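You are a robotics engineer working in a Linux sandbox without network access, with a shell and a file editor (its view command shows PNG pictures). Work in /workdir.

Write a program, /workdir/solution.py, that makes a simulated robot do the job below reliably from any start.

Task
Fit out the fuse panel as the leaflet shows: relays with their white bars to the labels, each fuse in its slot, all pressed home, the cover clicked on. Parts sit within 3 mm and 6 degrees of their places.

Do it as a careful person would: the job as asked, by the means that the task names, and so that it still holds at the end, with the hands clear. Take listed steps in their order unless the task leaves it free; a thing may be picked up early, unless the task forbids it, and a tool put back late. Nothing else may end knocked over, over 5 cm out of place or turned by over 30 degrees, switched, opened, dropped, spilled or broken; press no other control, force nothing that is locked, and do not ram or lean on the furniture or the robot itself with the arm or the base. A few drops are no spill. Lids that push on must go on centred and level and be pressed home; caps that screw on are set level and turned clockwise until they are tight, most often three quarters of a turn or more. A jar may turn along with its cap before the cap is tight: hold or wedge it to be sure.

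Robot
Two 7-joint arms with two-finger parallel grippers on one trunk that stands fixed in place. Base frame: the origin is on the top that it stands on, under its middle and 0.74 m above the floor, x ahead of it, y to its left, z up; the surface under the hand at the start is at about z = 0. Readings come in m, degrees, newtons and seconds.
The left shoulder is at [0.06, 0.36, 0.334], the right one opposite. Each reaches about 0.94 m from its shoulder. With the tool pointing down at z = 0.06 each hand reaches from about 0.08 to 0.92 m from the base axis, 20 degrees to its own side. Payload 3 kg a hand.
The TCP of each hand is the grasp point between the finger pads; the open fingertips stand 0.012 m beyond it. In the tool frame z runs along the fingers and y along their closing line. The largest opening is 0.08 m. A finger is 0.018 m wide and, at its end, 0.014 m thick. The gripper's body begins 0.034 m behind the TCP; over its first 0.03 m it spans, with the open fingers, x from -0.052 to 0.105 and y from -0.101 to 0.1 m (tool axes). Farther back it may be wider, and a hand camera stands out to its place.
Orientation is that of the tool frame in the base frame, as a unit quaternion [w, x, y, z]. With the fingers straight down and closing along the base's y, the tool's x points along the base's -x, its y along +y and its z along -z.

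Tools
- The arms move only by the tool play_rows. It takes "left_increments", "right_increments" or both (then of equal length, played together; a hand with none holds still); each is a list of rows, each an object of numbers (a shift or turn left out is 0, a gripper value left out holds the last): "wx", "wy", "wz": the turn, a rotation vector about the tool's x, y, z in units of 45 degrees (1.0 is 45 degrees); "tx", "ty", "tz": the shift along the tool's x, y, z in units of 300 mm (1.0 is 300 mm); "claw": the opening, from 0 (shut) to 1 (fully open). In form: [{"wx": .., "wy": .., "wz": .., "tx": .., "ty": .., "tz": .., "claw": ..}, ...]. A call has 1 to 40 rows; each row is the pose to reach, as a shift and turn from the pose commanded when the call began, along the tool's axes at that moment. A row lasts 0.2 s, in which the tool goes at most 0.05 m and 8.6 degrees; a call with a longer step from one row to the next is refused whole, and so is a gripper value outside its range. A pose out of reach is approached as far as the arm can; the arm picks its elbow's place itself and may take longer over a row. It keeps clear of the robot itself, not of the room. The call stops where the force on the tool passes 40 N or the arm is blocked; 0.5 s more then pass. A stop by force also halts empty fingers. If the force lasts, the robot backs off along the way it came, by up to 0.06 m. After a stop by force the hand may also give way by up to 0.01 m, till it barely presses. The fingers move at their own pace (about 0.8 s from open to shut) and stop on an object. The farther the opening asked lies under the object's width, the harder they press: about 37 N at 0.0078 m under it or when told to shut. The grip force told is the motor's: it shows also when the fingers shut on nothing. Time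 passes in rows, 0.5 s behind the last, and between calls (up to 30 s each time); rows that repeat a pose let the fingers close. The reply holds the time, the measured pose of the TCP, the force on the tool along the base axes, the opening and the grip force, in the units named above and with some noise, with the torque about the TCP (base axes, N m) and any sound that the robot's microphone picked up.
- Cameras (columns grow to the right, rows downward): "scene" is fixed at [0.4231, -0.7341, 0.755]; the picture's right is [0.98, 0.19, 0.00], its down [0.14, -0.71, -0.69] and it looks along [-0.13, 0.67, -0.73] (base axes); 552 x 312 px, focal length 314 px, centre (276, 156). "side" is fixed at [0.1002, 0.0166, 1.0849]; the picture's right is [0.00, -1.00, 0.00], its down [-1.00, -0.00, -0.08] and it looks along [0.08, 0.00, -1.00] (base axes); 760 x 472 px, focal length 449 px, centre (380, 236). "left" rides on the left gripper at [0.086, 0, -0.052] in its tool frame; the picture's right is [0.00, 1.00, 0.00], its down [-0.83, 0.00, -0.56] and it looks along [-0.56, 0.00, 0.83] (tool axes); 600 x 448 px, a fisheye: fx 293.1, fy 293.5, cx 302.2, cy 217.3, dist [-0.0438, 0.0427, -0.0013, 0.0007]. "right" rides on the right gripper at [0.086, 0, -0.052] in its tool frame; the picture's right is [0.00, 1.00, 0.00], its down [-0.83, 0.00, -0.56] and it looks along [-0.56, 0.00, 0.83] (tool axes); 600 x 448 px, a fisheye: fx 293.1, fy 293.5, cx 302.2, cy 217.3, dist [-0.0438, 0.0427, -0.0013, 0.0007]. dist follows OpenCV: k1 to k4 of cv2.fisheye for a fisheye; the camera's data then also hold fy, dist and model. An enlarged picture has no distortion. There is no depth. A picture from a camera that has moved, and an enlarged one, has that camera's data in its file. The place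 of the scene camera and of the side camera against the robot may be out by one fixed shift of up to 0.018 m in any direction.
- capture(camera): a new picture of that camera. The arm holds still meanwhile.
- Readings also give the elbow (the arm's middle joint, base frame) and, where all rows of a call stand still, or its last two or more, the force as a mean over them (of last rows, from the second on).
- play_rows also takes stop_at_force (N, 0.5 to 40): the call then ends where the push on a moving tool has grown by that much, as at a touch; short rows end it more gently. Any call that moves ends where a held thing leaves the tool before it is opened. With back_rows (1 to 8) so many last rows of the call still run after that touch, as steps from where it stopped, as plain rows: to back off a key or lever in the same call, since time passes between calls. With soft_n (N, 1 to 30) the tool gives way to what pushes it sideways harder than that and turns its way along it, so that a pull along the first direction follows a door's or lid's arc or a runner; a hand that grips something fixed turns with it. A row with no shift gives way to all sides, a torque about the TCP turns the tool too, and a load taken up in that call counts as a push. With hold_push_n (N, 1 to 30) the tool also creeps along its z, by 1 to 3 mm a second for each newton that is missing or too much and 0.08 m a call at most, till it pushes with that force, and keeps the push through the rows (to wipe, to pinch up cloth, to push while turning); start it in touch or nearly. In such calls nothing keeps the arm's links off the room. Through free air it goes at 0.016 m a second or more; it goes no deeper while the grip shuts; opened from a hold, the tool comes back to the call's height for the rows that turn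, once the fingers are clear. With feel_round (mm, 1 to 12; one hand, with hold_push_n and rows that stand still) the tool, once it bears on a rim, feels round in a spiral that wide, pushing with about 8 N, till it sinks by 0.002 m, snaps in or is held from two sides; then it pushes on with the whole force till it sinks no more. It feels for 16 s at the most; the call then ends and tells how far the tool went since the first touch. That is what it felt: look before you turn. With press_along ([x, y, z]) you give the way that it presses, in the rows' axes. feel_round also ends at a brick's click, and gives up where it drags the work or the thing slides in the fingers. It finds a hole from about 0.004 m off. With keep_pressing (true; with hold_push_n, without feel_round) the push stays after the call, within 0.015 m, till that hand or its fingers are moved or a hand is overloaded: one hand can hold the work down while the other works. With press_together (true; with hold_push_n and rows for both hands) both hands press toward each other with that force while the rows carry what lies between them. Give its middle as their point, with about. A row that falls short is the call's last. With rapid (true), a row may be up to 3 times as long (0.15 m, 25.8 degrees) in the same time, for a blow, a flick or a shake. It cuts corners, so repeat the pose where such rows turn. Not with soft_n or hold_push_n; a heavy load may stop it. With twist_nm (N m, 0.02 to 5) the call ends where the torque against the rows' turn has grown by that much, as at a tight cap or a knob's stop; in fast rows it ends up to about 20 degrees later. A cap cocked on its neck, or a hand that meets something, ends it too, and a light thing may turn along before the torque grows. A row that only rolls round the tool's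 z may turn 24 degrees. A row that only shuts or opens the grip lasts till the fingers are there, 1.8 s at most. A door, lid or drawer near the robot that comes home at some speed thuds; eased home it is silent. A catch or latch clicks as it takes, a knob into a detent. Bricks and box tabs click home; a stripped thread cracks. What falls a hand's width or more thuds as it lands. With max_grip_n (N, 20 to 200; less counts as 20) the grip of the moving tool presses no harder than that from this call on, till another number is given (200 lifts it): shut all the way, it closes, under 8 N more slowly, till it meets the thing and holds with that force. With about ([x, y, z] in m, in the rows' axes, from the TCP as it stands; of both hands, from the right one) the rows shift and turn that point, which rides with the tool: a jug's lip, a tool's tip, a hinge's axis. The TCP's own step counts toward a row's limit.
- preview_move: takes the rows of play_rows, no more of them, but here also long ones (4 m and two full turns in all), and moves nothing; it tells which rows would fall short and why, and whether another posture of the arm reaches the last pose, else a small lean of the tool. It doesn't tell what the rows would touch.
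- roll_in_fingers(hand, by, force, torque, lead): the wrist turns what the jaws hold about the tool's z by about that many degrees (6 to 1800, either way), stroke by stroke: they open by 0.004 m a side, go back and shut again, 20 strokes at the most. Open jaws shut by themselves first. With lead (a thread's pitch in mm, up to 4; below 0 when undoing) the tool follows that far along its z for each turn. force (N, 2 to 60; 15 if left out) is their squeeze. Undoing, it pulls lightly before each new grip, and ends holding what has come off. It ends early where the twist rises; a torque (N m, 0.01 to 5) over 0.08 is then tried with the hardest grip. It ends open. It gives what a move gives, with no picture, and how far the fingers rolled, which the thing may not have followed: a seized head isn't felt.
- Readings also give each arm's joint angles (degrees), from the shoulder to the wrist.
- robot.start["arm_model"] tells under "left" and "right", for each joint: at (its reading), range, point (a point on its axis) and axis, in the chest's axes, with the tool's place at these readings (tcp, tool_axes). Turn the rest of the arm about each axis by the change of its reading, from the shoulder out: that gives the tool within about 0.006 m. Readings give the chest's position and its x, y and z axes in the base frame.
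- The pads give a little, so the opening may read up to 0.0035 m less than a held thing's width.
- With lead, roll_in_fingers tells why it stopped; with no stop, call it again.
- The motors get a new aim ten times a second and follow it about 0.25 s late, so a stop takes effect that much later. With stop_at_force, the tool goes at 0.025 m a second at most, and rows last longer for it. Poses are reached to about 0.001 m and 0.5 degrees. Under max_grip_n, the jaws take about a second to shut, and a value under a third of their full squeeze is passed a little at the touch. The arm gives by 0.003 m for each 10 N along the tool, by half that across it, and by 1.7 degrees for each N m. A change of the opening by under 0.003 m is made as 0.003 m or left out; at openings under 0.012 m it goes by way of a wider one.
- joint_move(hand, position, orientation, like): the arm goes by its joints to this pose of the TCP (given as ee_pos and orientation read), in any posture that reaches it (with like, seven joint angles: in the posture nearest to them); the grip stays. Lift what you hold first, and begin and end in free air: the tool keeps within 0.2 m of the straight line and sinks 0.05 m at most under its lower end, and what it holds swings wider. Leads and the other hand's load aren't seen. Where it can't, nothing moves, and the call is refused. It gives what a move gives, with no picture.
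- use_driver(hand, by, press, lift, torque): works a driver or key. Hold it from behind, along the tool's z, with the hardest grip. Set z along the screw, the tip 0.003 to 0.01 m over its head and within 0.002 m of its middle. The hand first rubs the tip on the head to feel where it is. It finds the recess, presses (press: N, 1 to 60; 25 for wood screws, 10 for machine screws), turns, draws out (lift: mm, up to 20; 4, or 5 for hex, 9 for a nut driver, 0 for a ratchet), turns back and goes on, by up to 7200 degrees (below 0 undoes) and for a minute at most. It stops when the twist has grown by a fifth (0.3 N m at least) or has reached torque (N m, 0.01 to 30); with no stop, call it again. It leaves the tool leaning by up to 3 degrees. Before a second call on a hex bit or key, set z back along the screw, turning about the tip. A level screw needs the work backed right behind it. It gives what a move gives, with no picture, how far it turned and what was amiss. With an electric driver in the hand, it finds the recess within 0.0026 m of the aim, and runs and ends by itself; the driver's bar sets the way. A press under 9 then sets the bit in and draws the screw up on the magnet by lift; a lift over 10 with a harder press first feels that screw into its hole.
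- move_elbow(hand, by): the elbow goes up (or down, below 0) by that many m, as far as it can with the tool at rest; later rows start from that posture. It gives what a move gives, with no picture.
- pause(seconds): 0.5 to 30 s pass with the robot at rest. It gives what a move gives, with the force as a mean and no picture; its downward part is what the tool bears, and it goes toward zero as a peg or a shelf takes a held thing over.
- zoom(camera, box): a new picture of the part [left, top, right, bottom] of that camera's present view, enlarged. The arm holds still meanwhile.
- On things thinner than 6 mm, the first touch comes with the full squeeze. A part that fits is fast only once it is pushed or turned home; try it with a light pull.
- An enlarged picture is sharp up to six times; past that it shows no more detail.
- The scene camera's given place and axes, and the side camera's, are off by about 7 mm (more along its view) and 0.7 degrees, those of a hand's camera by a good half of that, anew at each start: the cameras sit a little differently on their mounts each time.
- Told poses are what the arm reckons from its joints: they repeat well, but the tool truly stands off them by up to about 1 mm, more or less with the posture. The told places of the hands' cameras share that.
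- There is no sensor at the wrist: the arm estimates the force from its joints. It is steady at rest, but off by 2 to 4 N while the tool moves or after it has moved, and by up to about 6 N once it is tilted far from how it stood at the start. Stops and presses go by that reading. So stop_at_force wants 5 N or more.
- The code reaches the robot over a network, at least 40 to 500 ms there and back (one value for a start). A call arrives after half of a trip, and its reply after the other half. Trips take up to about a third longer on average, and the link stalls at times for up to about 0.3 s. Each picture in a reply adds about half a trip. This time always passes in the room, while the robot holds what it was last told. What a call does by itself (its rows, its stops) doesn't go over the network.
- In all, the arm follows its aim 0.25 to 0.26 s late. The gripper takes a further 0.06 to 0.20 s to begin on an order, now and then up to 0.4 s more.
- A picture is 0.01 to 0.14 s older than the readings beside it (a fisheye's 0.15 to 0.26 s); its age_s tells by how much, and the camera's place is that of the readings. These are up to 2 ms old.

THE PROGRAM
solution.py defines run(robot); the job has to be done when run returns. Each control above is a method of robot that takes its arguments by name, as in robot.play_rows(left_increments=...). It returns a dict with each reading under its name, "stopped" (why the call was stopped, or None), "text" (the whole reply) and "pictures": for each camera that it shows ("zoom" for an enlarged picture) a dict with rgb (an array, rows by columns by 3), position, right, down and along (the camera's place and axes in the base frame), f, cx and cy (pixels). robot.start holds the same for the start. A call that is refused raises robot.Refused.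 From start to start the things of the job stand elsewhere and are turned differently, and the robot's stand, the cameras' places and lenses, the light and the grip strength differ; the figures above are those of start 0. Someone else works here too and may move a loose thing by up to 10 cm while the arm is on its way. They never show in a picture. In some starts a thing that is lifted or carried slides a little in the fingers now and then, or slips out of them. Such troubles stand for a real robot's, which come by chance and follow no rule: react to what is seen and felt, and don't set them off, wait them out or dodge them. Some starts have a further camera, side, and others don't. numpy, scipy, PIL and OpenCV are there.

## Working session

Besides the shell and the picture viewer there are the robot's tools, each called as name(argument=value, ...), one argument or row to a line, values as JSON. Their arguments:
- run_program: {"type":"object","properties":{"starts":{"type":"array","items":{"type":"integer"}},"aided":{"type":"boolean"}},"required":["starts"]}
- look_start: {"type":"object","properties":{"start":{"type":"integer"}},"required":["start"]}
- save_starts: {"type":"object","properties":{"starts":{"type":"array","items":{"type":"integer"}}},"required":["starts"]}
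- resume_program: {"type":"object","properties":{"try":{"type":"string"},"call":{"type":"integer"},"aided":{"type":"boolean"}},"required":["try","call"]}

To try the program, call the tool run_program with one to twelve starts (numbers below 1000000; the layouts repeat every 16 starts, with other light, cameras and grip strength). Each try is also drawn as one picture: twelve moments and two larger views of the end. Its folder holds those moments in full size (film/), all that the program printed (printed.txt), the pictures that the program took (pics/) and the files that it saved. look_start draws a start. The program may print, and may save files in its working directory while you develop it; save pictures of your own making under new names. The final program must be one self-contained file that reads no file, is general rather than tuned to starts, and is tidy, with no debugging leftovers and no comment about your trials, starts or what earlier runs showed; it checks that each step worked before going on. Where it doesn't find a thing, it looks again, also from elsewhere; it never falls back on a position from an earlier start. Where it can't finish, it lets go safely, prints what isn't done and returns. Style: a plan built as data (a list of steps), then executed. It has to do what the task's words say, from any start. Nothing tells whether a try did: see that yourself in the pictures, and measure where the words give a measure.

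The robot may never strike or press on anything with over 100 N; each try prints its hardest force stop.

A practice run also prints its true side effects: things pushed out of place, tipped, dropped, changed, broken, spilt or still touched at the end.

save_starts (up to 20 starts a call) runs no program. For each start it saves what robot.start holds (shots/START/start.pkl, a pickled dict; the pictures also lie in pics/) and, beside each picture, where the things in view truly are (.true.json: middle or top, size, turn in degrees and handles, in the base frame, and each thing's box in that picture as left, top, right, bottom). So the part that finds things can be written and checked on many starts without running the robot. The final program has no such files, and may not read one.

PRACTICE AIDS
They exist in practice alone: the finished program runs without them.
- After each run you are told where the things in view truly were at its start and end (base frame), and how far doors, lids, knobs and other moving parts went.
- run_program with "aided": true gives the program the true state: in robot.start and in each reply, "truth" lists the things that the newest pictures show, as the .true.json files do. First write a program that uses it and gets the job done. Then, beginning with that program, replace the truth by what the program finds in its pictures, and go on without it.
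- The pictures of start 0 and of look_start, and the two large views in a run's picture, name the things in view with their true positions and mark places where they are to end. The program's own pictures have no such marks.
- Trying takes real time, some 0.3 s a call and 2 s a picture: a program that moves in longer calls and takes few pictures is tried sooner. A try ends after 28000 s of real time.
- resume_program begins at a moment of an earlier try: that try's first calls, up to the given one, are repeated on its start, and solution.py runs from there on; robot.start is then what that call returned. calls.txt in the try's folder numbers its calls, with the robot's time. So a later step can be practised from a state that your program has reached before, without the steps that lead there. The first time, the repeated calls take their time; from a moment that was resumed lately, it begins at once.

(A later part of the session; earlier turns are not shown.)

run_program(
  starts=[33,34,35,36,38,39,40,42,44,45,47,48],
)

```text
start 33: the program ran to its end; ended at 1806 s after 937 calls; force stops 0; side effects: none; picture: runs/013_start33/film.png
truly, at the start (base frame, m): blue fuse middle [0.479, 0.039, 0.004], turned -153.0 degrees; green fuse middle [0.301, 0.327, 0.004], turned 46.0 degrees; yellow fuse middle [0.385, 0.071, 0.004], turned -151.0 degrees; red fuse middle [0.402, 0.341, 0.004], turned -168.0 degrees; orange fuse middle [0.05, 0.192, 0.004], turned -7.0 degrees; yellow fuse middle [0.503, 0.148, 0.004], turned 20.0 degrees; blue fuse middle [0.402, 0.018, 0.004], turned 101.0 degrees; green fuse middle [0.498, 0.278, 0.004], turned 19.0 degrees; grey relay middle [0.429, -0.035, 0.014], turned 173.0 degrees; grey relay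 middle [0.423, -0.196, 0.014], turned -70.0 degrees; brown relay middle [0.097, 0.026, 0.014], turned 13.0 degrees; clear fuse panel cover middle [0.238, -0.318, 0.03], turned -52.0 degrees; fuse panel leaflet middle [0.644, 0.056, 0.133], turned -90.0 degrees; wooden fuse holder middle [0.335, 0.18, 0.009], turned -90.0 degrees; green scrap tray middle [0.32, 0.475, 0.018], turned -90.0 degrees
truly, at the end (base frame, m): blue fuse middle [0.288, 0.01, 0.038], turned -90.0 degrees; green fuse middle [0.288, -0.151, 0.038], turned 90.0 degrees; yellow fuse middle [0.288, -0.104, 0.038], turned 90.0 degrees; red fuse middle [0.288, -0.059, 0.039], turned 90.0 degrees; orange fuse middle [0.288, -0.081, 0.038], turned 90.0 degrees; yellow fuse middle [0.288, -0.036, 0.038], turned 90.0 degrees; blue fuse middle [0.288, -0.127, 0.038], turned 90.0 degrees; green fuse middle [0.288, -0.012, 0.039], turned 90.0 degrees; grey relay middle [0.341, -0.01, 0.042], turned -90.0 degrees; grey relay middle [0.342, -0.07, 0.042], turned -90.0 degrees; brown relay middle [0.341, -0.13, 0.042], turned -90.0 degrees; clear fuse panel cover middle [0.238, -0.318, 0.03], turned -52.0 degrees; red filter cover middle [0.28, 0.62, 0.052], turned -90.0 degrees; dirty paper filter middle [0.415, 0.61, 0.028], turned -90.0 degrees; green scrap tray middle [0.32, 0.475, 0.018], turned -90.0 degrees; air cleaner leaflet middle [0.62, 0.764, 0.133], turned -90.0 degrees
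find the large things: the panel was not found
clear the panel's edge: the left arm was stopped on its way
fit the grey relay: the blue fuse is not in the left hand
fit the grey relay: no way for the right arm
fit the grey relay: no way for the right arm
fit the grey relay: the relay can't be made out in the right hand
fit the grey relay: the grey relay isn't seen where it was laid
fit the grey relay: not found: a grey relay
fit the grey relay: not found: a grey relay
fit the brown relay: the relay can't be made out in the right hand
fit the blue fuse: the blue fuse isn't where it was
fit the yellow fuse: the yellow fuse is not in the left hand
fit the yellow fuse: the yellow fuse sat badly in the left hand
fit the yellow fuse: the right hand can't make out the fuse
fit the yellow fuse: the right hand can't make out the fuse
fit the green fuse: no way for the right arm
put the cover on: no way for the left arm
put the cover on: the fingers met something beside the cover's handle
put the cover on: the cover isn't where it was
put the cover on: the fingers met something beside the cover's handle
put the cover on: the fingers met something beside the cover's handle
put the cover on: the fingers met something beside the cover's handle
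Not done: put the cover on; clear the hands
real 2676

start 34: the program ran to its end; ended at 1465 s after 833 calls; force stops 0; side effects: none; picture: runs/013_start34/film.png
truly, at the start (base frame, m): blue fuse middle [0.342, 0.209, 0.004], turned -171.0 degrees; green fuse middle [0.148, -0.139, 0.004], turned -132.0 degrees; yellow fuse middle [0.331, -0.03, 0.004], turned 105.0 degrees; red fuse middle [0.514, -0.077, 0.004], turned -14.0 degrees; orange fuse middle [0.189, -0.275, 0.004], turned 33.0 degrees; yellow fuse middle [0.393, -0.056, 0.004], turned -162.0 degrees; blue fuse middle [0.474, -0.174, 0.004], turned 48.0 degrees; green fuse middle [0.131, 0.004, 0.004], turned 150.0 degrees; grey relay middle [0.155, -0.206, 0.014], turned -82.0 degrees; grey relay middle [0.489, 0.113, 0.014], turned -151.0 degrees; brown relay middle [0.511, 0.235, 0.014], turned 136.0 degrees; clear fuse panel cover middle [0.295, -0.557, 0.03], turned 36.0 degrees; fuse panel leaflet middle [0.66, -0.116, 0.133], turned -93.0 degrees; wooden fuse holder middle [0.335, 0.08, 0.009], turned -90.0 degrees
truly, at the end (base frame, m): blue fuse middle [0.288, -0.228, 0.038], turned 90.0 degrees; green fuse middle [0.288, -0.112, 0.038], turned 90.0 degrees; yellow fuse middle [0.288, -0.204, 0.038], turned 90.0 degrees; red fuse middle [0.288, -0.159, 0.038], turned -90.0 degrees; orange fuse middle [0.288, -0.182, 0.038], turned 90.0 degrees; yellow fuse middle [0.288, -0.135, 0.038], turned 90.0 degrees; blue fuse middle [0.288, -0.09, 0.038], turned 90.0 degrees; green fuse middle [0.288, -0.251, 0.038], turned 90.0 degrees; grey relay middle [0.341, -0.17, 0.042], turned -91.0 degrees; grey relay middle [0.341, -0.11, 0.042], turned -90.0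 degrees; brown relay middle [0.341, -0.23, 0.042], turned -90.0 degrees; clear fuse panel cover middle [0.31, -0.17, 0.055], turned 90.0 degrees; red filter cover middle [0.28, 0.52, 0.052], turned -90.0 degrees; dirty paper filter middle [0.415, 0.51, 0.028], turned -90.0 degrees; green scrap tray middle [0.32, 0.375, 0.018], turned -90.0 degrees; air cleaner leaflet middle [0.624, 0.66, 0.133], turned -90.0 degrees
fit the grey relay: no way for the right arm
fit the brown relay: the brown relay doesn't enter its slot
fit the brown relay: the brown relay doesn't enter its slot
recover: the brown relay isn't seen where it was laid
fit the brown relay: the left arm was stopped on its way
fit the brown relay: the brown relay is not in the left hand
fit the blue fuse: the blue fuse sat badly in the left hand
fit the red fuse: no way for the right arm
fit the red fuse: no way for the right arm
fit the red fuse: the right arm was stopped on its way
fit the red fuse: the red fuse is not in the right hand
fit the orange fuse: no way for the left arm
fit the orange fuse: no way for the left arm
The panel is fitted out and closed.
real 2008

start 35: the program ran to its end; ended at 1121 s after 692 calls; force stops 1, the hardest at 48 N; side effects: fb fuse6 is still touched; picture: runs/013_start35/film.png
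truly, at the start (base frame, m): blue fuse middle [0.191, -0.047, 0.004], turned -92.0 degrees; green fuse middle [0.44, -0.263, 0.004], turned 15.0 degrees; yellow fuse middle [0.486, -0.047, 0.004], turned -7.0 degrees; red fuse middle [0.307, 0.138, 0.004], turned -100.0 degrees; orange fuse middle [0.5, 0.031, 0.004], turned -179.0 degrees; yellow fuse middle [0.518, -0.156, 0.004], turned -168.0 degrees; blue fuse middle [0.199, -0.139, 0.004], turned 152.0 degrees; green fuse middle [0.452, -0.152, 0.004], turned -160.0 degrees; grey relay middle [0.135, 0.101, 0.014], turned 39.0 degrees; grey relay middle [0.489, 0.103, 0.014], turned 85.0 degrees; brown relay middle [0.44, -0.207, 0.014], turned 162.0 degrees; clear fuse panel cover middle [0.35, -0.561, 0.03], turned 118.0 degrees; fuse panel leaflet middle [0.658, -0.268, 0.133], turned -89.0 degrees; green scrap tray middle [0.32, 0.275, 0.018], turned -90.0 degrees; dirty paper filter middle [0.415, 0.41, 0.028], turned -90.0 degrees; wooden fuse holder middle [0.335, -0.02, 0.009], turned -90.0 degrees
truly, at the end (base frame, m): blue fuse middle [0.288, -0.189, 0.038], turned -90.0 degrees; green fuse middle [0.288, -0.212, 0.038], turned 90.0 degrees; yellow fuse middle [0.288, -0.305, 0.038], turned -90.0 degrees; red fuse middle [0.288, -0.258, 0.038], turned 90.0 degrees; orange fuse middle [0.288, -0.281, 0.038], turned 90.0 degrees; yellow fuse middle [0.288, -0.236, 0.038], turned 90.0 degrees; blue fuse middle [0.199, -0.14, 0.099], turned -26.0 degrees; green fuse middle [0.452, -0.152, 0.004], turned -160.0 degrees; grey relay middle [0.341, -0.27, 0.042], turned -90.0 degrees; grey relay middle [0.341, -0.21, 0.042], turned -90.0 degrees; brown relay middle [0.341, -0.33, 0.042], turned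 -90.0 degrees; clear fuse panel cover middle [0.35, -0.561, 0.03], turned 118.0 degrees; wooden fuse holder middle [0.335, -0.02, 0.009], turned -90.0 degrees; red filter cover middle [0.28, 0.42, 0.052], turned -90.0 degrees; new paper filter middle [0.285, 0.7, 0.028], turned -90.0 degrees; dirty paper filter middle [0.415, 0.41, 0.028], turned -90.0 degrees
fit the grey relay: the grey relay is not in the right hand
fit the brown relay: the relay can't be made out in the right hand
fit the brown relay: no way for the left arm
recover: the brown relay isn't seen where it was laid
fit the brown relay: no way for the left arm
fit the brown relay: no way for the left arm
fit the blue fuse: no way for the right arm
fit the blue fuse: no way for the right arm
fit the yellow fuse: no way for the left arm
fit the yellow fuse: no way for the left arm
fit the blue fuse: no way for the right arm
fit the blue fuse: no way for the right arm
recover: no way for the right arm
fit the blue fuse: no way for the right arm
recover: no way for the right arm
fit the blue fuse: no way for the right arm
recover: no way for the right arm
fit the blue fuse: no way for the right arm
recover: no way for the right arm
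fit the blue fuse: no way for the right arm
recover: no way for the right arm
let go: no way for the right arm
Not done: fit the blue fuse; fit the green fuse; put the cover on; clear the hands
real 1749

start 36: the program ran to its end; ended at 402 s after 236 calls; force stops 0; side effects: none; picture: runs/013_start36/film.png
truly, at the start (base frame, m): blue fuse middle [0.254, 0.208, 0.004], turned -148.0 degrees; green fuse middle [0.514, 0.164, 0.004], turned -112.0 degrees; yellow fuse middle [0.407, 0.203, 0.004], turned -2.0 degrees; red fuse middle [0.143, -0.078, 0.004], turned 41.0 degrees; orange fuse middle [0.327, 0.228, 0.004], turned -27.0 degrees; yellow fuse middle [0.079, -0.093, 0.004], turned -111.0 degrees; blue fuse middle [0.127, 0.065, 0.004], turned 33.0 degrees; green fuse middle [0.511, -0.041, 0.004], turned -82.0 degrees; grey relay middle [0.178, -0.235, 0.014], turned -24.0 degrees; grey relay middle [0.423, -0.039, 0.014], turned -77.0 degrees; brown relay middle [0.464, -0.115, 0.014], turned 5.0 degrees; clear fuse panel cover middle [0.351, -0.53, 0.03], turned -140.0 degrees; fuse panel leaflet middle [0.649, -0.167, 0.133], turned -92.0 degrees; wooden fuse holder middle [0.335, 0.08, 0.009], turned -90.0 degrees; green scrap tray middle [0.32, 0.375, 0.018], turned -90.0 degrees
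truly, at the end (base frame, m): blue fuse middle [0.254, 0.208, 0.004], turned -148.0 degrees; green fuse middle [0.514, 0.164, 0.004], turned -112.0 degrees; yellow fuse middle [0.407, 0.203, 0.004], turned -2.0 degrees; red fuse middle [0.143, -0.078, 0.004], turned 41.0 degrees; orange fuse middle [0.327, 0.228, 0.004], turned -27.0 degrees; yellow fuse middle [0.079, -0.093, 0.004], turned -111.0 degrees; blue fuse middle [0.127, 0.065, 0.004], turned 33.0 degrees; green fuse middle [0.511, -0.041, 0.004], turned -82.0 degrees; grey relay middle [0.178, -0.235, 0.014], turned -24.0 degrees; grey relay middle [0.341, -0.11, 0.042], turned -90.0 degrees; brown relay middle [0.464, -0.115, 0.014], turned 5.0 degrees; clear fuse panel cover middle [0.351, -0.53, 0.03], turned -140.0 degrees; red filter cover middle [0.28, 0.52, 0.052], turned -90.0 degrees; dirty paper filter middle [0.415, 0.51, 0.028], turned -90.0 degrees; green scrap tray middle [0.32, 0.375, 0.018], turned -90.0 degrees; air cleaner leaflet middle [0.624, 0.66, 0.133], turned -90.0 degrees
fit the grey relay: the grey relay is not in the right hand
fit the grey relay: no way for the left arm
fit the grey relay: no way for the left arm
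fit the grey relay: no way for the right arm
fit the grey relay: no way for the left arm
fit the grey relay: no way for the left arm
fit the grey relay: no way for the right arm
fit the grey relay: no way for the left arm
fit the grey relay: no way for the left arm
fit the grey relay: no way for the right arm
fit the grey relay: no way for the left arm
Not done: fit the grey relay; fit the brown relay; fit the blue fuse; fit the green fuse; fit the yellow fuse; fit the red fuse; fit the orange fuse; fit the yellow fuse; fit the blue fuse; fit the green fuse; put the cover on; clear the hands
real 838

start 38: the program ran to its end; ended at 1329 s after 498 calls; force stops 1, the hardest at 44 N; side effects: none; picture: runs/013_start38/film.png
truly, at the start (base frame, m): blue fuse middle [0.107, -0.176, 0.004], turned -17.0 degrees; green fuse middle [0.165, -0.226, 0.004], turned -152.0 degrees; yellow fuse middle [0.399, -0.142, 0.004], turned -153.0 degrees; red fuse middle [0.488, -0.138, 0.004], turned -173.0 degrees; orange fuse middle [0.479, 0.108, 0.004], turned -160.0 degrees; yellow fuse middle [0.22, 0.162, 0.004], turned 127.0 degrees; blue fuse middle [0.314, 0.134, 0.004], turned -131.0 degrees; green fuse middle [0.505, -0.285, 0.004], turned 77.0 degrees; grey relay middle [0.421, -0.203, 0.014], turned -162.0 degrees; grey relay middle [0.484, -0.22, 0.014], turned -86.0 degrees; brown relay middle [0.484, -0.006, 0.014], turned -78.0 degrees; clear fuse panel cover middle [0.391, -0.583, 0.03], turned -144.0 degrees; fuse panel leaflet middle [0.649, -0.191, 0.133], turned -89.0 degrees; wooden fuse holder middle [0.335, -0.02, 0.009], turned -90.0 degrees
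truly, at the end (base frame, m): blue fuse middle [0.107, -0.176, 0.004], turned -17.0 degrees; green fuse middle [0.165, -0.226, 0.004], turned -152.0 degrees; yellow fuse middle [0.392, -0.151, 0.004], turned 13.0 degrees; red fuse middle [0.488, -0.138, 0.004], turned -173.0 degrees; orange fuse middle [0.479, 0.108, 0.004], turned -160.0 degrees; yellow fuse middle [0.22, 0.162, 0.004], turned 127.0 degrees; blue fuse middle [0.314, 0.134, 0.004], turned -131.0 degrees; green fuse middle [0.505, -0.285, 0.004], turned 77.0 degrees; grey relay middle [0.342, -0.21, 0.042], turned -90.0 degrees; grey relay middle [0.341, -0.27, 0.042], turned -90.0 degrees; brown relay middle [0.108, 0.258, 0.014], turned 21.0 degrees; clear fuse panel cover middle [0.391, -0.583, 0.03], turned -144.0 degrees; red filter cover middle [0.28, 0.42, 0.052], turned -90.0 degrees; new paper filter middle [0.285, 0.7, 0.028], turned -90.0 degrees; dirty paper filter middle [0.415, 0.41, 0.028], turned -90.0 degrees; grey filter retainer middle [0.395, 0.71, 0.007], turned -90.0 degrees
find the large things: the panel was not found
find the large things: the panel was not found
find the large things: the panel was not found
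find the large things: the panel was not found
fit the grey relay: the grey relay is not in the right hand
fit the brown relay: the brown relay isn't seen where it was laid
fit the brown relay: not found: a brown relay
fit the brown relay: not found: a brown relay
fit the brown relay: not found: a brown relay
fit the brown relay: no way for the right arm
fit the brown relay: no way for the right arm
Not done: fit the brown relay; fit the blue fuse; fit the green fuse; fit the yellow fuse; fit the red fuse; fit the orange fuse; fit the yellow fuse; fit the blue fuse; fit the green fuse; put the cover on; clear the hands
real 2133

start 39: the program ran to its end; ended at 380 s after 189 calls; force stops 1, the hardest at 40 N; side effects: none; picture: runs/013_start39/film.png
truly, at the start (base frame, m): blue fuse middle [0.426, -0.159, 0.004], turned 169.0 degrees; green fuse middle [0.503, 0.157, 0.004], turned -71.0 degrees; yellow fuse middle [0.185, 0.129, 0.004], turned 117.0 degrees; red fuse middle [0.176, -0.141, 0.004], turned 13.0 degrees; orange fuse middle [0.342, 0.254, 0.004], turned 173.0 degrees; yellow fuse middle [0.31, 0.194, 0.004], turned -7.0 degrees; blue fuse middle [0.224, -0.06, 0.004], turned -138.0 degrees; green fuse middle [0.467, -0.036, 0.004], turned 69.0 degrees; grey relay middle [0.492, 0.048, 0.014], turned 100.0 degrees; grey relay middle [0.572, 0.137, 0.014], turned 45.0 degrees; brown relay middle [0.088, 0.089, 0.014], turned -44.0 degrees; clear fuse panel cover middle [0.306, -0.491, 0.03], turned -93.0 degrees; fuse panel leaflet middle [0.64, -0.147, 0.133], turned -88.0 degrees; wooden fuse holder middle [0.335, 0.08, 0.009], turned -90.0 degrees
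truly, at the end (base frame, m): blue fuse middle [0.426, -0.159, 0.004], turned 169.0 degrees; green fuse middle [0.503, 0.157, 0.004], turned -71.0 degrees; yellow fuse middle [0.185, 0.129, 0.004], turned 117.0 degrees; red fuse middle [0.176, -0.141, 0.004], turned 13.0 degrees; orange fuse middle [0.342, 0.254, 0.004], turned 173.0 degrees; yellow fuse middle [0.31, 0.194, 0.004], turned -7.0 degrees; blue fuse middle [0.224, -0.06, 0.004], turned -138.0 degrees; green fuse middle [0.467, -0.036, 0.004], turned 69.0 degrees; grey relay middle [0.492, 0.048, 0.014], turned 100.0 degrees; grey relay middle [0.624, 0.101, 0.014], turned 40.0 degrees; brown relay middle [0.088, 0.089, 0.014], turned -44.0 degrees; clear fuse panel cover middle [0.306, -0.491, 0.03], turned -93.0 degrees; red filter cover middle [0.28, 0.52, 0.052], turned -90.0 degrees; dirty paper filter middle [0.415, 0.51, 0.028], turned -90.0 degrees; green scrap tray middle [0.32, 0.375, 0.018], turned -90.0 degrees; air cleaner leaflet middle [0.624, 0.66, 0.133], turned -90.0 degrees
find the large things: the panel was not found
find the large things: the panel was not found
fit the grey relay: the fingers met something beside the grey relay
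fit the grey relay: the fingers met something beside the grey relay
fit the grey relay: the grey relay is not in the right hand
fit the grey relay: the fingers met something beside the grey relay
fit the grey relay: the left arm was stopped on its way
fit the grey relay: the fingers met something beside the grey relay
Not done: fit the grey relay; fit the grey relay; fit the brown relay; fit the blue fuse; fit the green fuse; fit the yellow fuse; fit the red fuse; fit the orange fuse; fit the yellow fuse; fit the blue fuse; fit the green fuse; put the cover on; clear the hands
real 792

start 40: the program ran to its end; ended at 1045 s after 525 calls; force stops 0; side effects: none; picture: runs/013_start40/film.png
truly, at the start (base frame, m): blue fuse middle [0.381, 0.427, 0.004], turned 76.0 degrees; green fuse middle [0.262, 0.155, 0.004], turned -30.0 degrees; yellow fuse middle [0.47, 0.252, 0.004], turned -94.0 degrees; red fuse middle [0.351, -0.158, 0.004], turned -97.0 degrees; orange fuse middle [0.448, 0.053, 0.004], turned -122.0 degrees; yellow fuse middle [0.16, 0.17, 0.004], turned -148.0 degrees; blue fuse middle [0.259, 0.427, 0.004], turned 69.0 degrees; green fuse middle [0.151, -0.024, 0.004], turned 106.0 degrees; grey relay middle [0.208, 0.066, 0.014], turned 86.0 degrees; grey relay middle [0.469, 0.195, 0.014], turned -19.0 degrees; brown relay middle [0.427, 0.124, 0.014], turned -165.0 degrees; clear fuse panel cover middle [0.179, -0.175, 0.03], turned -19.0 degrees; fuse panel leaflet middle [0.647, 0.106, 0.133], turned -86.0 degrees; green scrap tray middle [0.32, 0.575, 0.018], turned -90.0 degrees; wooden fuse holder middle [0.335, 0.28, 0.009], turned -90.0 degrees; red filter cover middle [0.28, 0.72, 0.052], turned -90.0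 degrees
truly, at the end (base frame, m): blue fuse middle [0.288, 0.11, 0.038], turned 90.0 degrees; green fuse middle [0.288, 0.087, 0.039], turned -90.0 degrees; yellow fuse middle [0.288, -0.005, 0.038], turned 90.0 degrees; red fuse middle [0.288, 0.041, 0.038], turned 90.0 degrees; orange fuse middle [0.288, 0.018, 0.038], turned 90.0 degrees; yellow fuse middle [0.288, 0.064, 0.038], turned 90.0 degrees; blue fuse middle [0.259, 0.427, 0.004], turned 69.0 degrees; green fuse middle [0.151, -0.024, 0.004], turned 106.0 degrees; grey relay middle [0.341, 0.03, 0.042], turned -90.0 degrees; grey relay middle [0.341, 0.09, 0.042], turned -90.0 degrees; brown relay middle [0.341, -0.03, 0.042], turned -90.0 degrees; clear fuse panel cover middle [0.179, -0.175, 0.03], turned -19.0 degrees; red filter cover middle [0.28, 0.72, 0.052], turned -90.0 degrees; green scrap tray middle [0.32, 0.575, 0.018], turned -90.0 degrees; dirty paper filter middle [0.415, 0.71, 0.028], turned -90.0 degrees; blue-band camshaft middle [0.276, -0.758, 0.031], turned -90.0 degrees
find the large things: the panel was not found
find the large things: the panel was not found
fit the grey relay: the left hand can't make out the relay
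fit the grey relay: the relay can't be made out in the right hand
fit the orange fuse: no way for the left arm
fit the orange fuse: the orange fuse sat badly in the left hand
fit the blue fuse: no way for the left arm
fit the blue fuse: no way for the left arm
fit the blue fuse: the left arm was stopped on its way
fit the blue fuse: the fingers met something beside the blue fuse
fit the blue fuse: no way for the left arm
fit the blue fuse: no way for the left arm
Not done: fit the blue fuse; fit the green fuse; put the cover on; clear the hands
real 1587

start 42: the program ran to its end; ended at 792 s after 318 calls; force stops 3, the hardest at 47 N; side effects: none; picture: runs/013_start42/film.png
truly, at the start (base frame, m): blue fuse middle [0.105, -0.169, 0.004], turned 81.0 degrees; green fuse middle [0.347, 0.116, 0.004], turned -177.0 degrees; yellow fuse middle [0.182, -0.187, 0.004], turned 128.0 degrees; red fuse middle [0.092, 0.102, 0.004], turned -156.0 degrees; orange fuse middle [0.525, 0.091, 0.004], turned 114.0 degrees; yellow fuse middle [0.43, -0.171, 0.004], turned -34.0 degrees; blue fuse middle [0.141, -0.107, 0.004], turned -57.0 degrees; green fuse middle [0.451, -0.328, 0.004], turned 5.0 degrees; grey relay middle [0.08, -0.226, 0.014], turned -41.0 degrees; grey relay middle [0.449, 0.0, 0.014], turned 107.0 degrees; brown relay middle [0.399, 0.013, 0.014], turned -96.0 degrees; clear fuse panel cover middle [0.202, -0.605, 0.03], turned -58.0 degrees; fuse panel leaflet middle [0.605, -0.194, 0.133], turned -96.0 degrees; wooden fuse holder middle [0.285, -0.02, 0.009], turned -90.0 degrees
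truly, at the end (base frame, m): blue fuse middle [0.105, -0.169, 0.004], turned 81.0 degrees; green fuse middle [0.347, 0.116, 0.004], turned -177.0 degrees; yellow fuse middle [0.182, -0.187, 0.004], turned 128.0 degrees; red fuse middle [0.092, 0.102, 0.004], turned -156.0 degrees; orange fuse middle [0.525, 0.091, 0.004], turned 114.0 degrees; yellow fuse middle [0.43, -0.171, 0.004], turned -34.0 degrees; blue fuse middle [0.141, -0.107, 0.004], turned -57.0 degrees; green fuse middle [0.451, -0.328, 0.004], turned 5.0 degrees; grey relay middle [0.08, -0.226, 0.014], turned -41.0 degrees; grey relay middle [0.291, -0.21, 0.042], turned -90.0 degrees; brown relay middle [0.399, 0.013, 0.014], turned -96.0 degrees; clear fuse panel cover middle [0.202, -0.605, 0.03], turned -58.0 degrees; red filter cover middle [0.23, 0.42, 0.052], turned -90.0 degrees; air cleaner leaflet middle [0.574, 0.56, 0.133], turned -90.0 degrees; dirty paper filter middle [0.365, 0.41, 0.028], turned -90.0 degrees; new paper filter middle [0.235, 0.7, 0.028], turned -90.0 degrees
find the large things: the panel was not found
find the parts: not found: a grey relay
find the parts: not found: a grey relay
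fit the grey relay: the grey relay can't be taken
fit the grey relay: the grey relay can't be taken
fit the grey relay: the grey relay can't be taken
fit the grey relay: the grey relay can't be taken
fit the grey relay: the grey relay can't be taken
fit the grey relay: the grey relay can't be taken
Not done: fit the grey relay; fit the brown relay; fit the blue fuse; fit the green fuse; fit the yellow fuse; fit the red fuse; fit the orange fuse; fit the yellow fuse; fit the blue fuse; fit the green fuse; put the cover on; clear the hands
real 1537

start 44: the program ran to its end; ended at 979 s after 616 calls; force stops 1, the hardest at 40 N; side effects: fb fuse3 is still touched; picture: runs/013_start44/film.png
truly, at the start (base frame, m): blue fuse middle [0.284, 0.042, 0.004], turned -5.0 degrees; green fuse middle [0.181, -0.311, 0.004], turned -119.0 degrees; yellow fuse middle [0.45, 0.018, 0.004], turned 138.0 degrees; red fuse middle [0.349, 0.053, 0.004], turned -85.0 degrees; orange fuse middle [0.203, -0.025, 0.004], turned 164.0 degrees; yellow fuse middle [0.183, -0.404, 0.004], turned -30.0 degrees; blue fuse middle [0.195, -0.222, 0.004], turned 12.0 degrees; green fuse middle [0.373, -0.548, 0.004], turned -23.0 degrees; grey relay middle [0.472, -0.264, 0.014], turned -121.0 degrees; grey relay middle [0.482, -0.122, 0.014], turned 168.0 degrees; brown relay middle [0.471, -0.348, 0.014], turned -114.0 degrees; clear fuse panel cover middle [0.142, -0.559, 0.03], turned 151.0 degrees; fuse panel leaflet middle [0.649, -0.295, 0.133], turned -85.0 degrees; wooden fuse holder middle [0.335, -0.12, 0.009], turned -90.0 degrees; green scrap tray middle [0.32, 0.175, 0.018], turned -90.0 degrees
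truly, at the end (base frame, m): blue fuse middle [0.288, -0.289, 0.038], turned 90.0 degrees; green fuse middle [0.181, -0.311, 0.004], turned -119.0 degrees; yellow fuse middle [0.288, -0.336, 0.038], turned 90.0 degrees; red fuse middle [0.567, -0.226, 0.391], turned 135.0 degrees; orange fuse middle [0.203, -0.025, 0.004], turned 164.0 degrees; yellow fuse middle [0.183, -0.404, 0.004], turned -30.0 degrees; blue fuse middle [0.195, -0.222, 0.004], turned 12.0 degrees; green fuse middle [0.288, -0.313, 0.038], turned 90.0 degrees; grey relay middle [0.341, -0.37, 0.042], turned -90.0 degrees; grey relay middle [0.341, -0.31, 0.042], turned -90.0 degrees; brown relay middle [0.341, -0.43, 0.042], turned -90.0 degrees; clear fuse panel cover middle [0.142, -0.559, 0.03], turned 151.0 degrees; fuse panel leaflet middle [0.649, -0.295, 0.133], turned -85.0 degrees
fit the blue fuse: no way for the left arm
fit the blue fuse: no way for the left arm
fit the yellow fuse: the left arm was stopped on its way
fit the yellow fuse: the yellow fuse is not in the left hand
fit the yellow fuse: no way for the left arm
fit the yellow fuse: no way for the left arm
fit the red fuse: no way for the left arm
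fit the red fuse: no way for the left arm
recover: the left arm was stopped on its way
fit the red fuse: the red fuse is not in the left hand
fit the red fuse: no way for the right arm
fit the red fuse: the red fuse sat badly in the right hand
fit the red fuse: no way for the left arm
let go: no way for the left arm
Not done: fit the red fuse; fit the orange fuse; fit the yellow fuse; fit the blue fuse; fit the green fuse; put the cover on; clear the hands
real 1617

start 45: the program ran to its end; ended at 1432 s after 698 calls; force stops 1, the hardest at 40 N; side effects: none; picture: runs/013_start45/film.png
truly, at the start (base frame, m): blue fuse middle [0.246, -0.032, 0.004], turned -178.0 degrees; green fuse middle [0.485, 0.2, 0.004], turned 17.0 degrees; yellow fuse middle [0.116, 0.193, 0.004], turned -163.0 degrees; red fuse middle [0.468, -0.023, 0.004], turned -51.0 degrees; orange fuse middle [0.189, 0.062, 0.004], turned -86.0 degrees; yellow fuse middle [0.117, 0.025, 0.004], turned -36.0 degrees; blue fuse middle [0.175, 0.129, 0.004], turned 76.0 degrees; green fuse middle [0.44, -0.09, 0.004], turned 95.0 degrees; grey relay middle [0.154, -0.172, 0.014], turned 163.0 degrees; grey relay middle [0.473, 0.052, 0.014], turned 98.0 degrees; brown relay middle [0.171, -0.082, 0.014], turned -106.0 degrees; clear fuse panel cover middle [0.307, -0.454, 0.03], turned 133.0 degrees; fuse panel leaflet middle [0.607, -0.051, 0.133], turned -91.0 degrees; green scrap tray middle [0.32, 0.375, 0.018], turned -90.0 degrees; dirty paper filter middle [0.415, 0.51, 0.028], turned -90.0 degrees; wooden fuse holder middle [0.335, 0.08, 0.009], turned -90.0 degrees
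truly, at the end (base frame, m): blue fuse middle [0.288, -0.227, 0.039], turned 90.0 degrees; green fuse middle [0.288, -0.112, 0.038], turned 90.0 degrees; yellow fuse middle [0.288, -0.204, 0.038], turned 90.0 degrees; red fuse middle [0.288, -0.159, 0.038], turned 90.0 degrees; orange fuse middle [0.288, -0.181, 0.039], turned 90.0 degrees; yellow fuse middle [0.288, -0.135, 0.039], turned 90.0 degrees; blue fuse middle [0.288, -0.089, 0.038], turned -90.0 degrees; green fuse middle [0.288, -0.25, 0.039], turned 90.0 degrees; grey relay middle [0.341, -0.11, 0.042], turned -90.0 degrees; grey relay middle [0.341, -0.171, 0.042], turned -90.0 degrees; brown relay middle [0.341, -0.23, 0.042], turned -90.0 degrees; clear fuse panel cover middle [0.31, -0.17, 0.055], turned -90.0 degrees; red filter cover middle [0.28, 0.52, 0.052], turned -90.0 degrees; dirty paper filter middle [0.415, 0.51, 0.028], turned -90.0 degrees; green scrap tray middle [0.32, 0.375, 0.018], turned -90.0 degrees; air cleaner leaflet middle [0.624, 0.66, 0.133], turned -90.0 degrees
fit the grey relay: the relay can't be made out in the right hand
fit the grey relay: the relay can't be made out in the right hand
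fit the yellow fuse: no way for the right arm
fit the yellow fuse: no way for the right arm
The panel is fitted out and closed.
real 1986

start 47: the program ran to its end; ended at 1083 s after 640 calls; force stops 1, the hardest at 44 N; side effects: fb cover is still touched; picture: runs/013_start47/film.png
truly, at the start (base frame, m): blue fuse middle [0.53, 0.099, 0.004], turned -84.0 degrees; green fuse middle [0.401, -0.185, 0.004], turned 156.0 degrees; yellow fuse middle [0.196, 0.189, 0.004], turned 42.0 degrees; red fuse middle [0.204, -0.283, 0.004], turned 124.0 degrees; orange fuse middle [0.475, 0.157, 0.004], turned -3.0 degrees; yellow fuse middle [0.215, -0.099, 0.004], turned -61.0 degrees; blue fuse middle [0.435, -0.114, 0.004], turned 176.0 degrees; green fuse middle [0.319, -0.335, 0.004], turned 46.0 degrees; grey relay middle [0.384, -0.042, 0.014], turned -75.0 degrees; grey relay middle [0.2, -0.006, 0.014], turned 113.0 degrees; brown relay middle [0.405, 0.191, 0.014], turned 174.0 degrees; clear fuse panel cover middle [0.218, -0.533, 0.03], turned 22.0 degrees; fuse panel leaflet middle [0.664, -0.139, 0.133], turned -91.0 degrees; wooden fuse holder middle [0.335, 0.08, 0.009], turned -90.0 degrees
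truly, at the end (base frame, m): blue fuse middle [0.288, -0.228, 0.038], turned 90.0 degrees; green fuse middle [0.288, -0.113, 0.038], turned 90.0 degrees; yellow fuse middle [0.288, -0.136, 0.038], turned 90.0 degrees; red fuse middle [0.288, -0.159, 0.038], turned 90.0 degrees; orange fuse middle [0.288, -0.181, 0.038], turned 90.0 degrees; yellow fuse middle [0.288, -0.204, 0.038], turned 90.0 degrees; blue fuse middle [0.288, -0.09, 0.038], turned -90.0 degrees; green fuse middle [0.288, -0.251, 0.038], turned 90.0 degrees; grey relay middle [0.341, -0.11, 0.042], turned -90.0 degrees; grey relay middle [0.341, -0.17, 0.042], turned -90.0 degrees; brown relay middle [0.341, -0.23, 0.042], turned -90.0 degrees; clear fuse panel cover middle [0.342, -0.549, 0.336], turned 45.0 degrees; red filter cover middle [0.28, 0.52, 0.052], turned -90.0 degrees; dirty paper filter middle [0.415, 0.51, 0.028], turned -90.0 degrees; green scrap tray middle [0.32, 0.375, 0.018], turned -90.0 degrees; air cleaner leaflet middle [0.624, 0.66, 0.133], turned -90.0 degrees
clear the panel's edge: the green fuse is not in the right hand
fit the red fuse: no way for the right arm
put the cover on: the cover isn't where it was
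put the cover on: the cover can't be made out in the hand
put the cover on: the cover can't be made out in the hand
put the cover on: the cover can't be made out in the hand
put the cover on: the cover can't be made out in the hand
put the cover on: the cover can't be made out in the hand
Not done: put the cover on; clear the hands
real 1698

start 48: the program ran to its end; ended at 930 s after 567 calls; force stops 4, the hardest at 45 N; side effects: none; picture: runs/013_start48/film.png
truly, at the start (base frame, m): blue fuse middle [0.168, -0.083, 0.004], turned 174.0 degrees; green fuse middle [0.199, 0.115, 0.004], turned 119.0 degrees; yellow fuse middle [0.499, 0.202, 0.004], turned -14.0 degrees; red fuse middle [0.158, 0.213, 0.004], turned -62.0 degrees; orange fuse middle [0.458, -0.006, 0.004], turned 40.0 degrees; yellow fuse middle [0.451, 0.263, 0.004], turned -114.0 degrees; blue fuse middle [0.495, 0.14, 0.004], turned 134.0 degrees; green fuse middle [0.4, 0.056, 0.004], turned 0.0 degrees; grey relay middle [0.285, 0.352, 0.014], turned -101.0 degrees; grey relay middle [0.208, -0.145, 0.014], turned 11.0 degrees; brown relay middle [0.212, 0.049, 0.014], turned -169.0 degrees; clear fuse panel cover middle [0.287, -0.35, 0.03], turned 120.0 degrees; wooden fuse holder middle [0.335, 0.18, 0.009], turned -90.0 degrees; fuse panel leaflet middle [0.646, 0.052, 0.133], turned -94.0 degrees; green scrap tray middle [0.32, 0.475, 0.018], turned -90.0 degrees
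truly, at the end (base frame, m): blue fuse middle [0.288, -0.128, 0.038], turned 90.0 degrees; green fuse middle [0.288, -0.013, 0.038], turned 90.0 degrees; yellow fuse middle [0.288, -0.036, 0.039], turned 90.0 degrees; red fuse middle [0.288, -0.059, 0.038], turned 90.0 degrees; orange fuse middle [0.288, -0.081, 0.038], turned 90.0 degrees; yellow fuse middle [0.288, -0.104, 0.038], turned 90.0 degrees; blue fuse middle [0.288, 0.01, 0.038], turned 90.0 degrees; green fuse middle [0.288, -0.151, 0.038], turned 90.0 degrees; grey relay middle [0.341, -0.01, 0.042], turned -90.0 degrees; grey relay middle [0.341, -0.07, 0.042], turned -90.0 degrees; brown relay middle [0.341, -0.13, 0.042], turned -90.0 degrees; clear fuse panel cover middle [0.287, -0.35, 0.03], turned 120.0 degrees; red filter cover middle [0.28, 0.62, 0.052], turned -90.0 degrees; dirty paper filter middle [0.415, 0.61, 0.028], turned -90.0 degrees; green scrap tray middle [0.32, 0.475, 0.018], turned -90.0 degrees; air cleaner leaflet middle [0.624, 0.76, 0.133], turned -90.0 degrees
fit the grey relay: the relay can't be made out in the right hand
fit the grey relay: the relay can't be made out in the right hand
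fit the brown relay: the relay can't be made out in the right hand
put the cover on: no way for the left arm
put the cover on: no way for the left arm
put the cover on: no way for the left arm
put the cover on: no way for the left arm
put the cover on: no way for the left arm
put the cover on: no way for the left arm
Not done: put the cover on; clear the hands
real 1549
```

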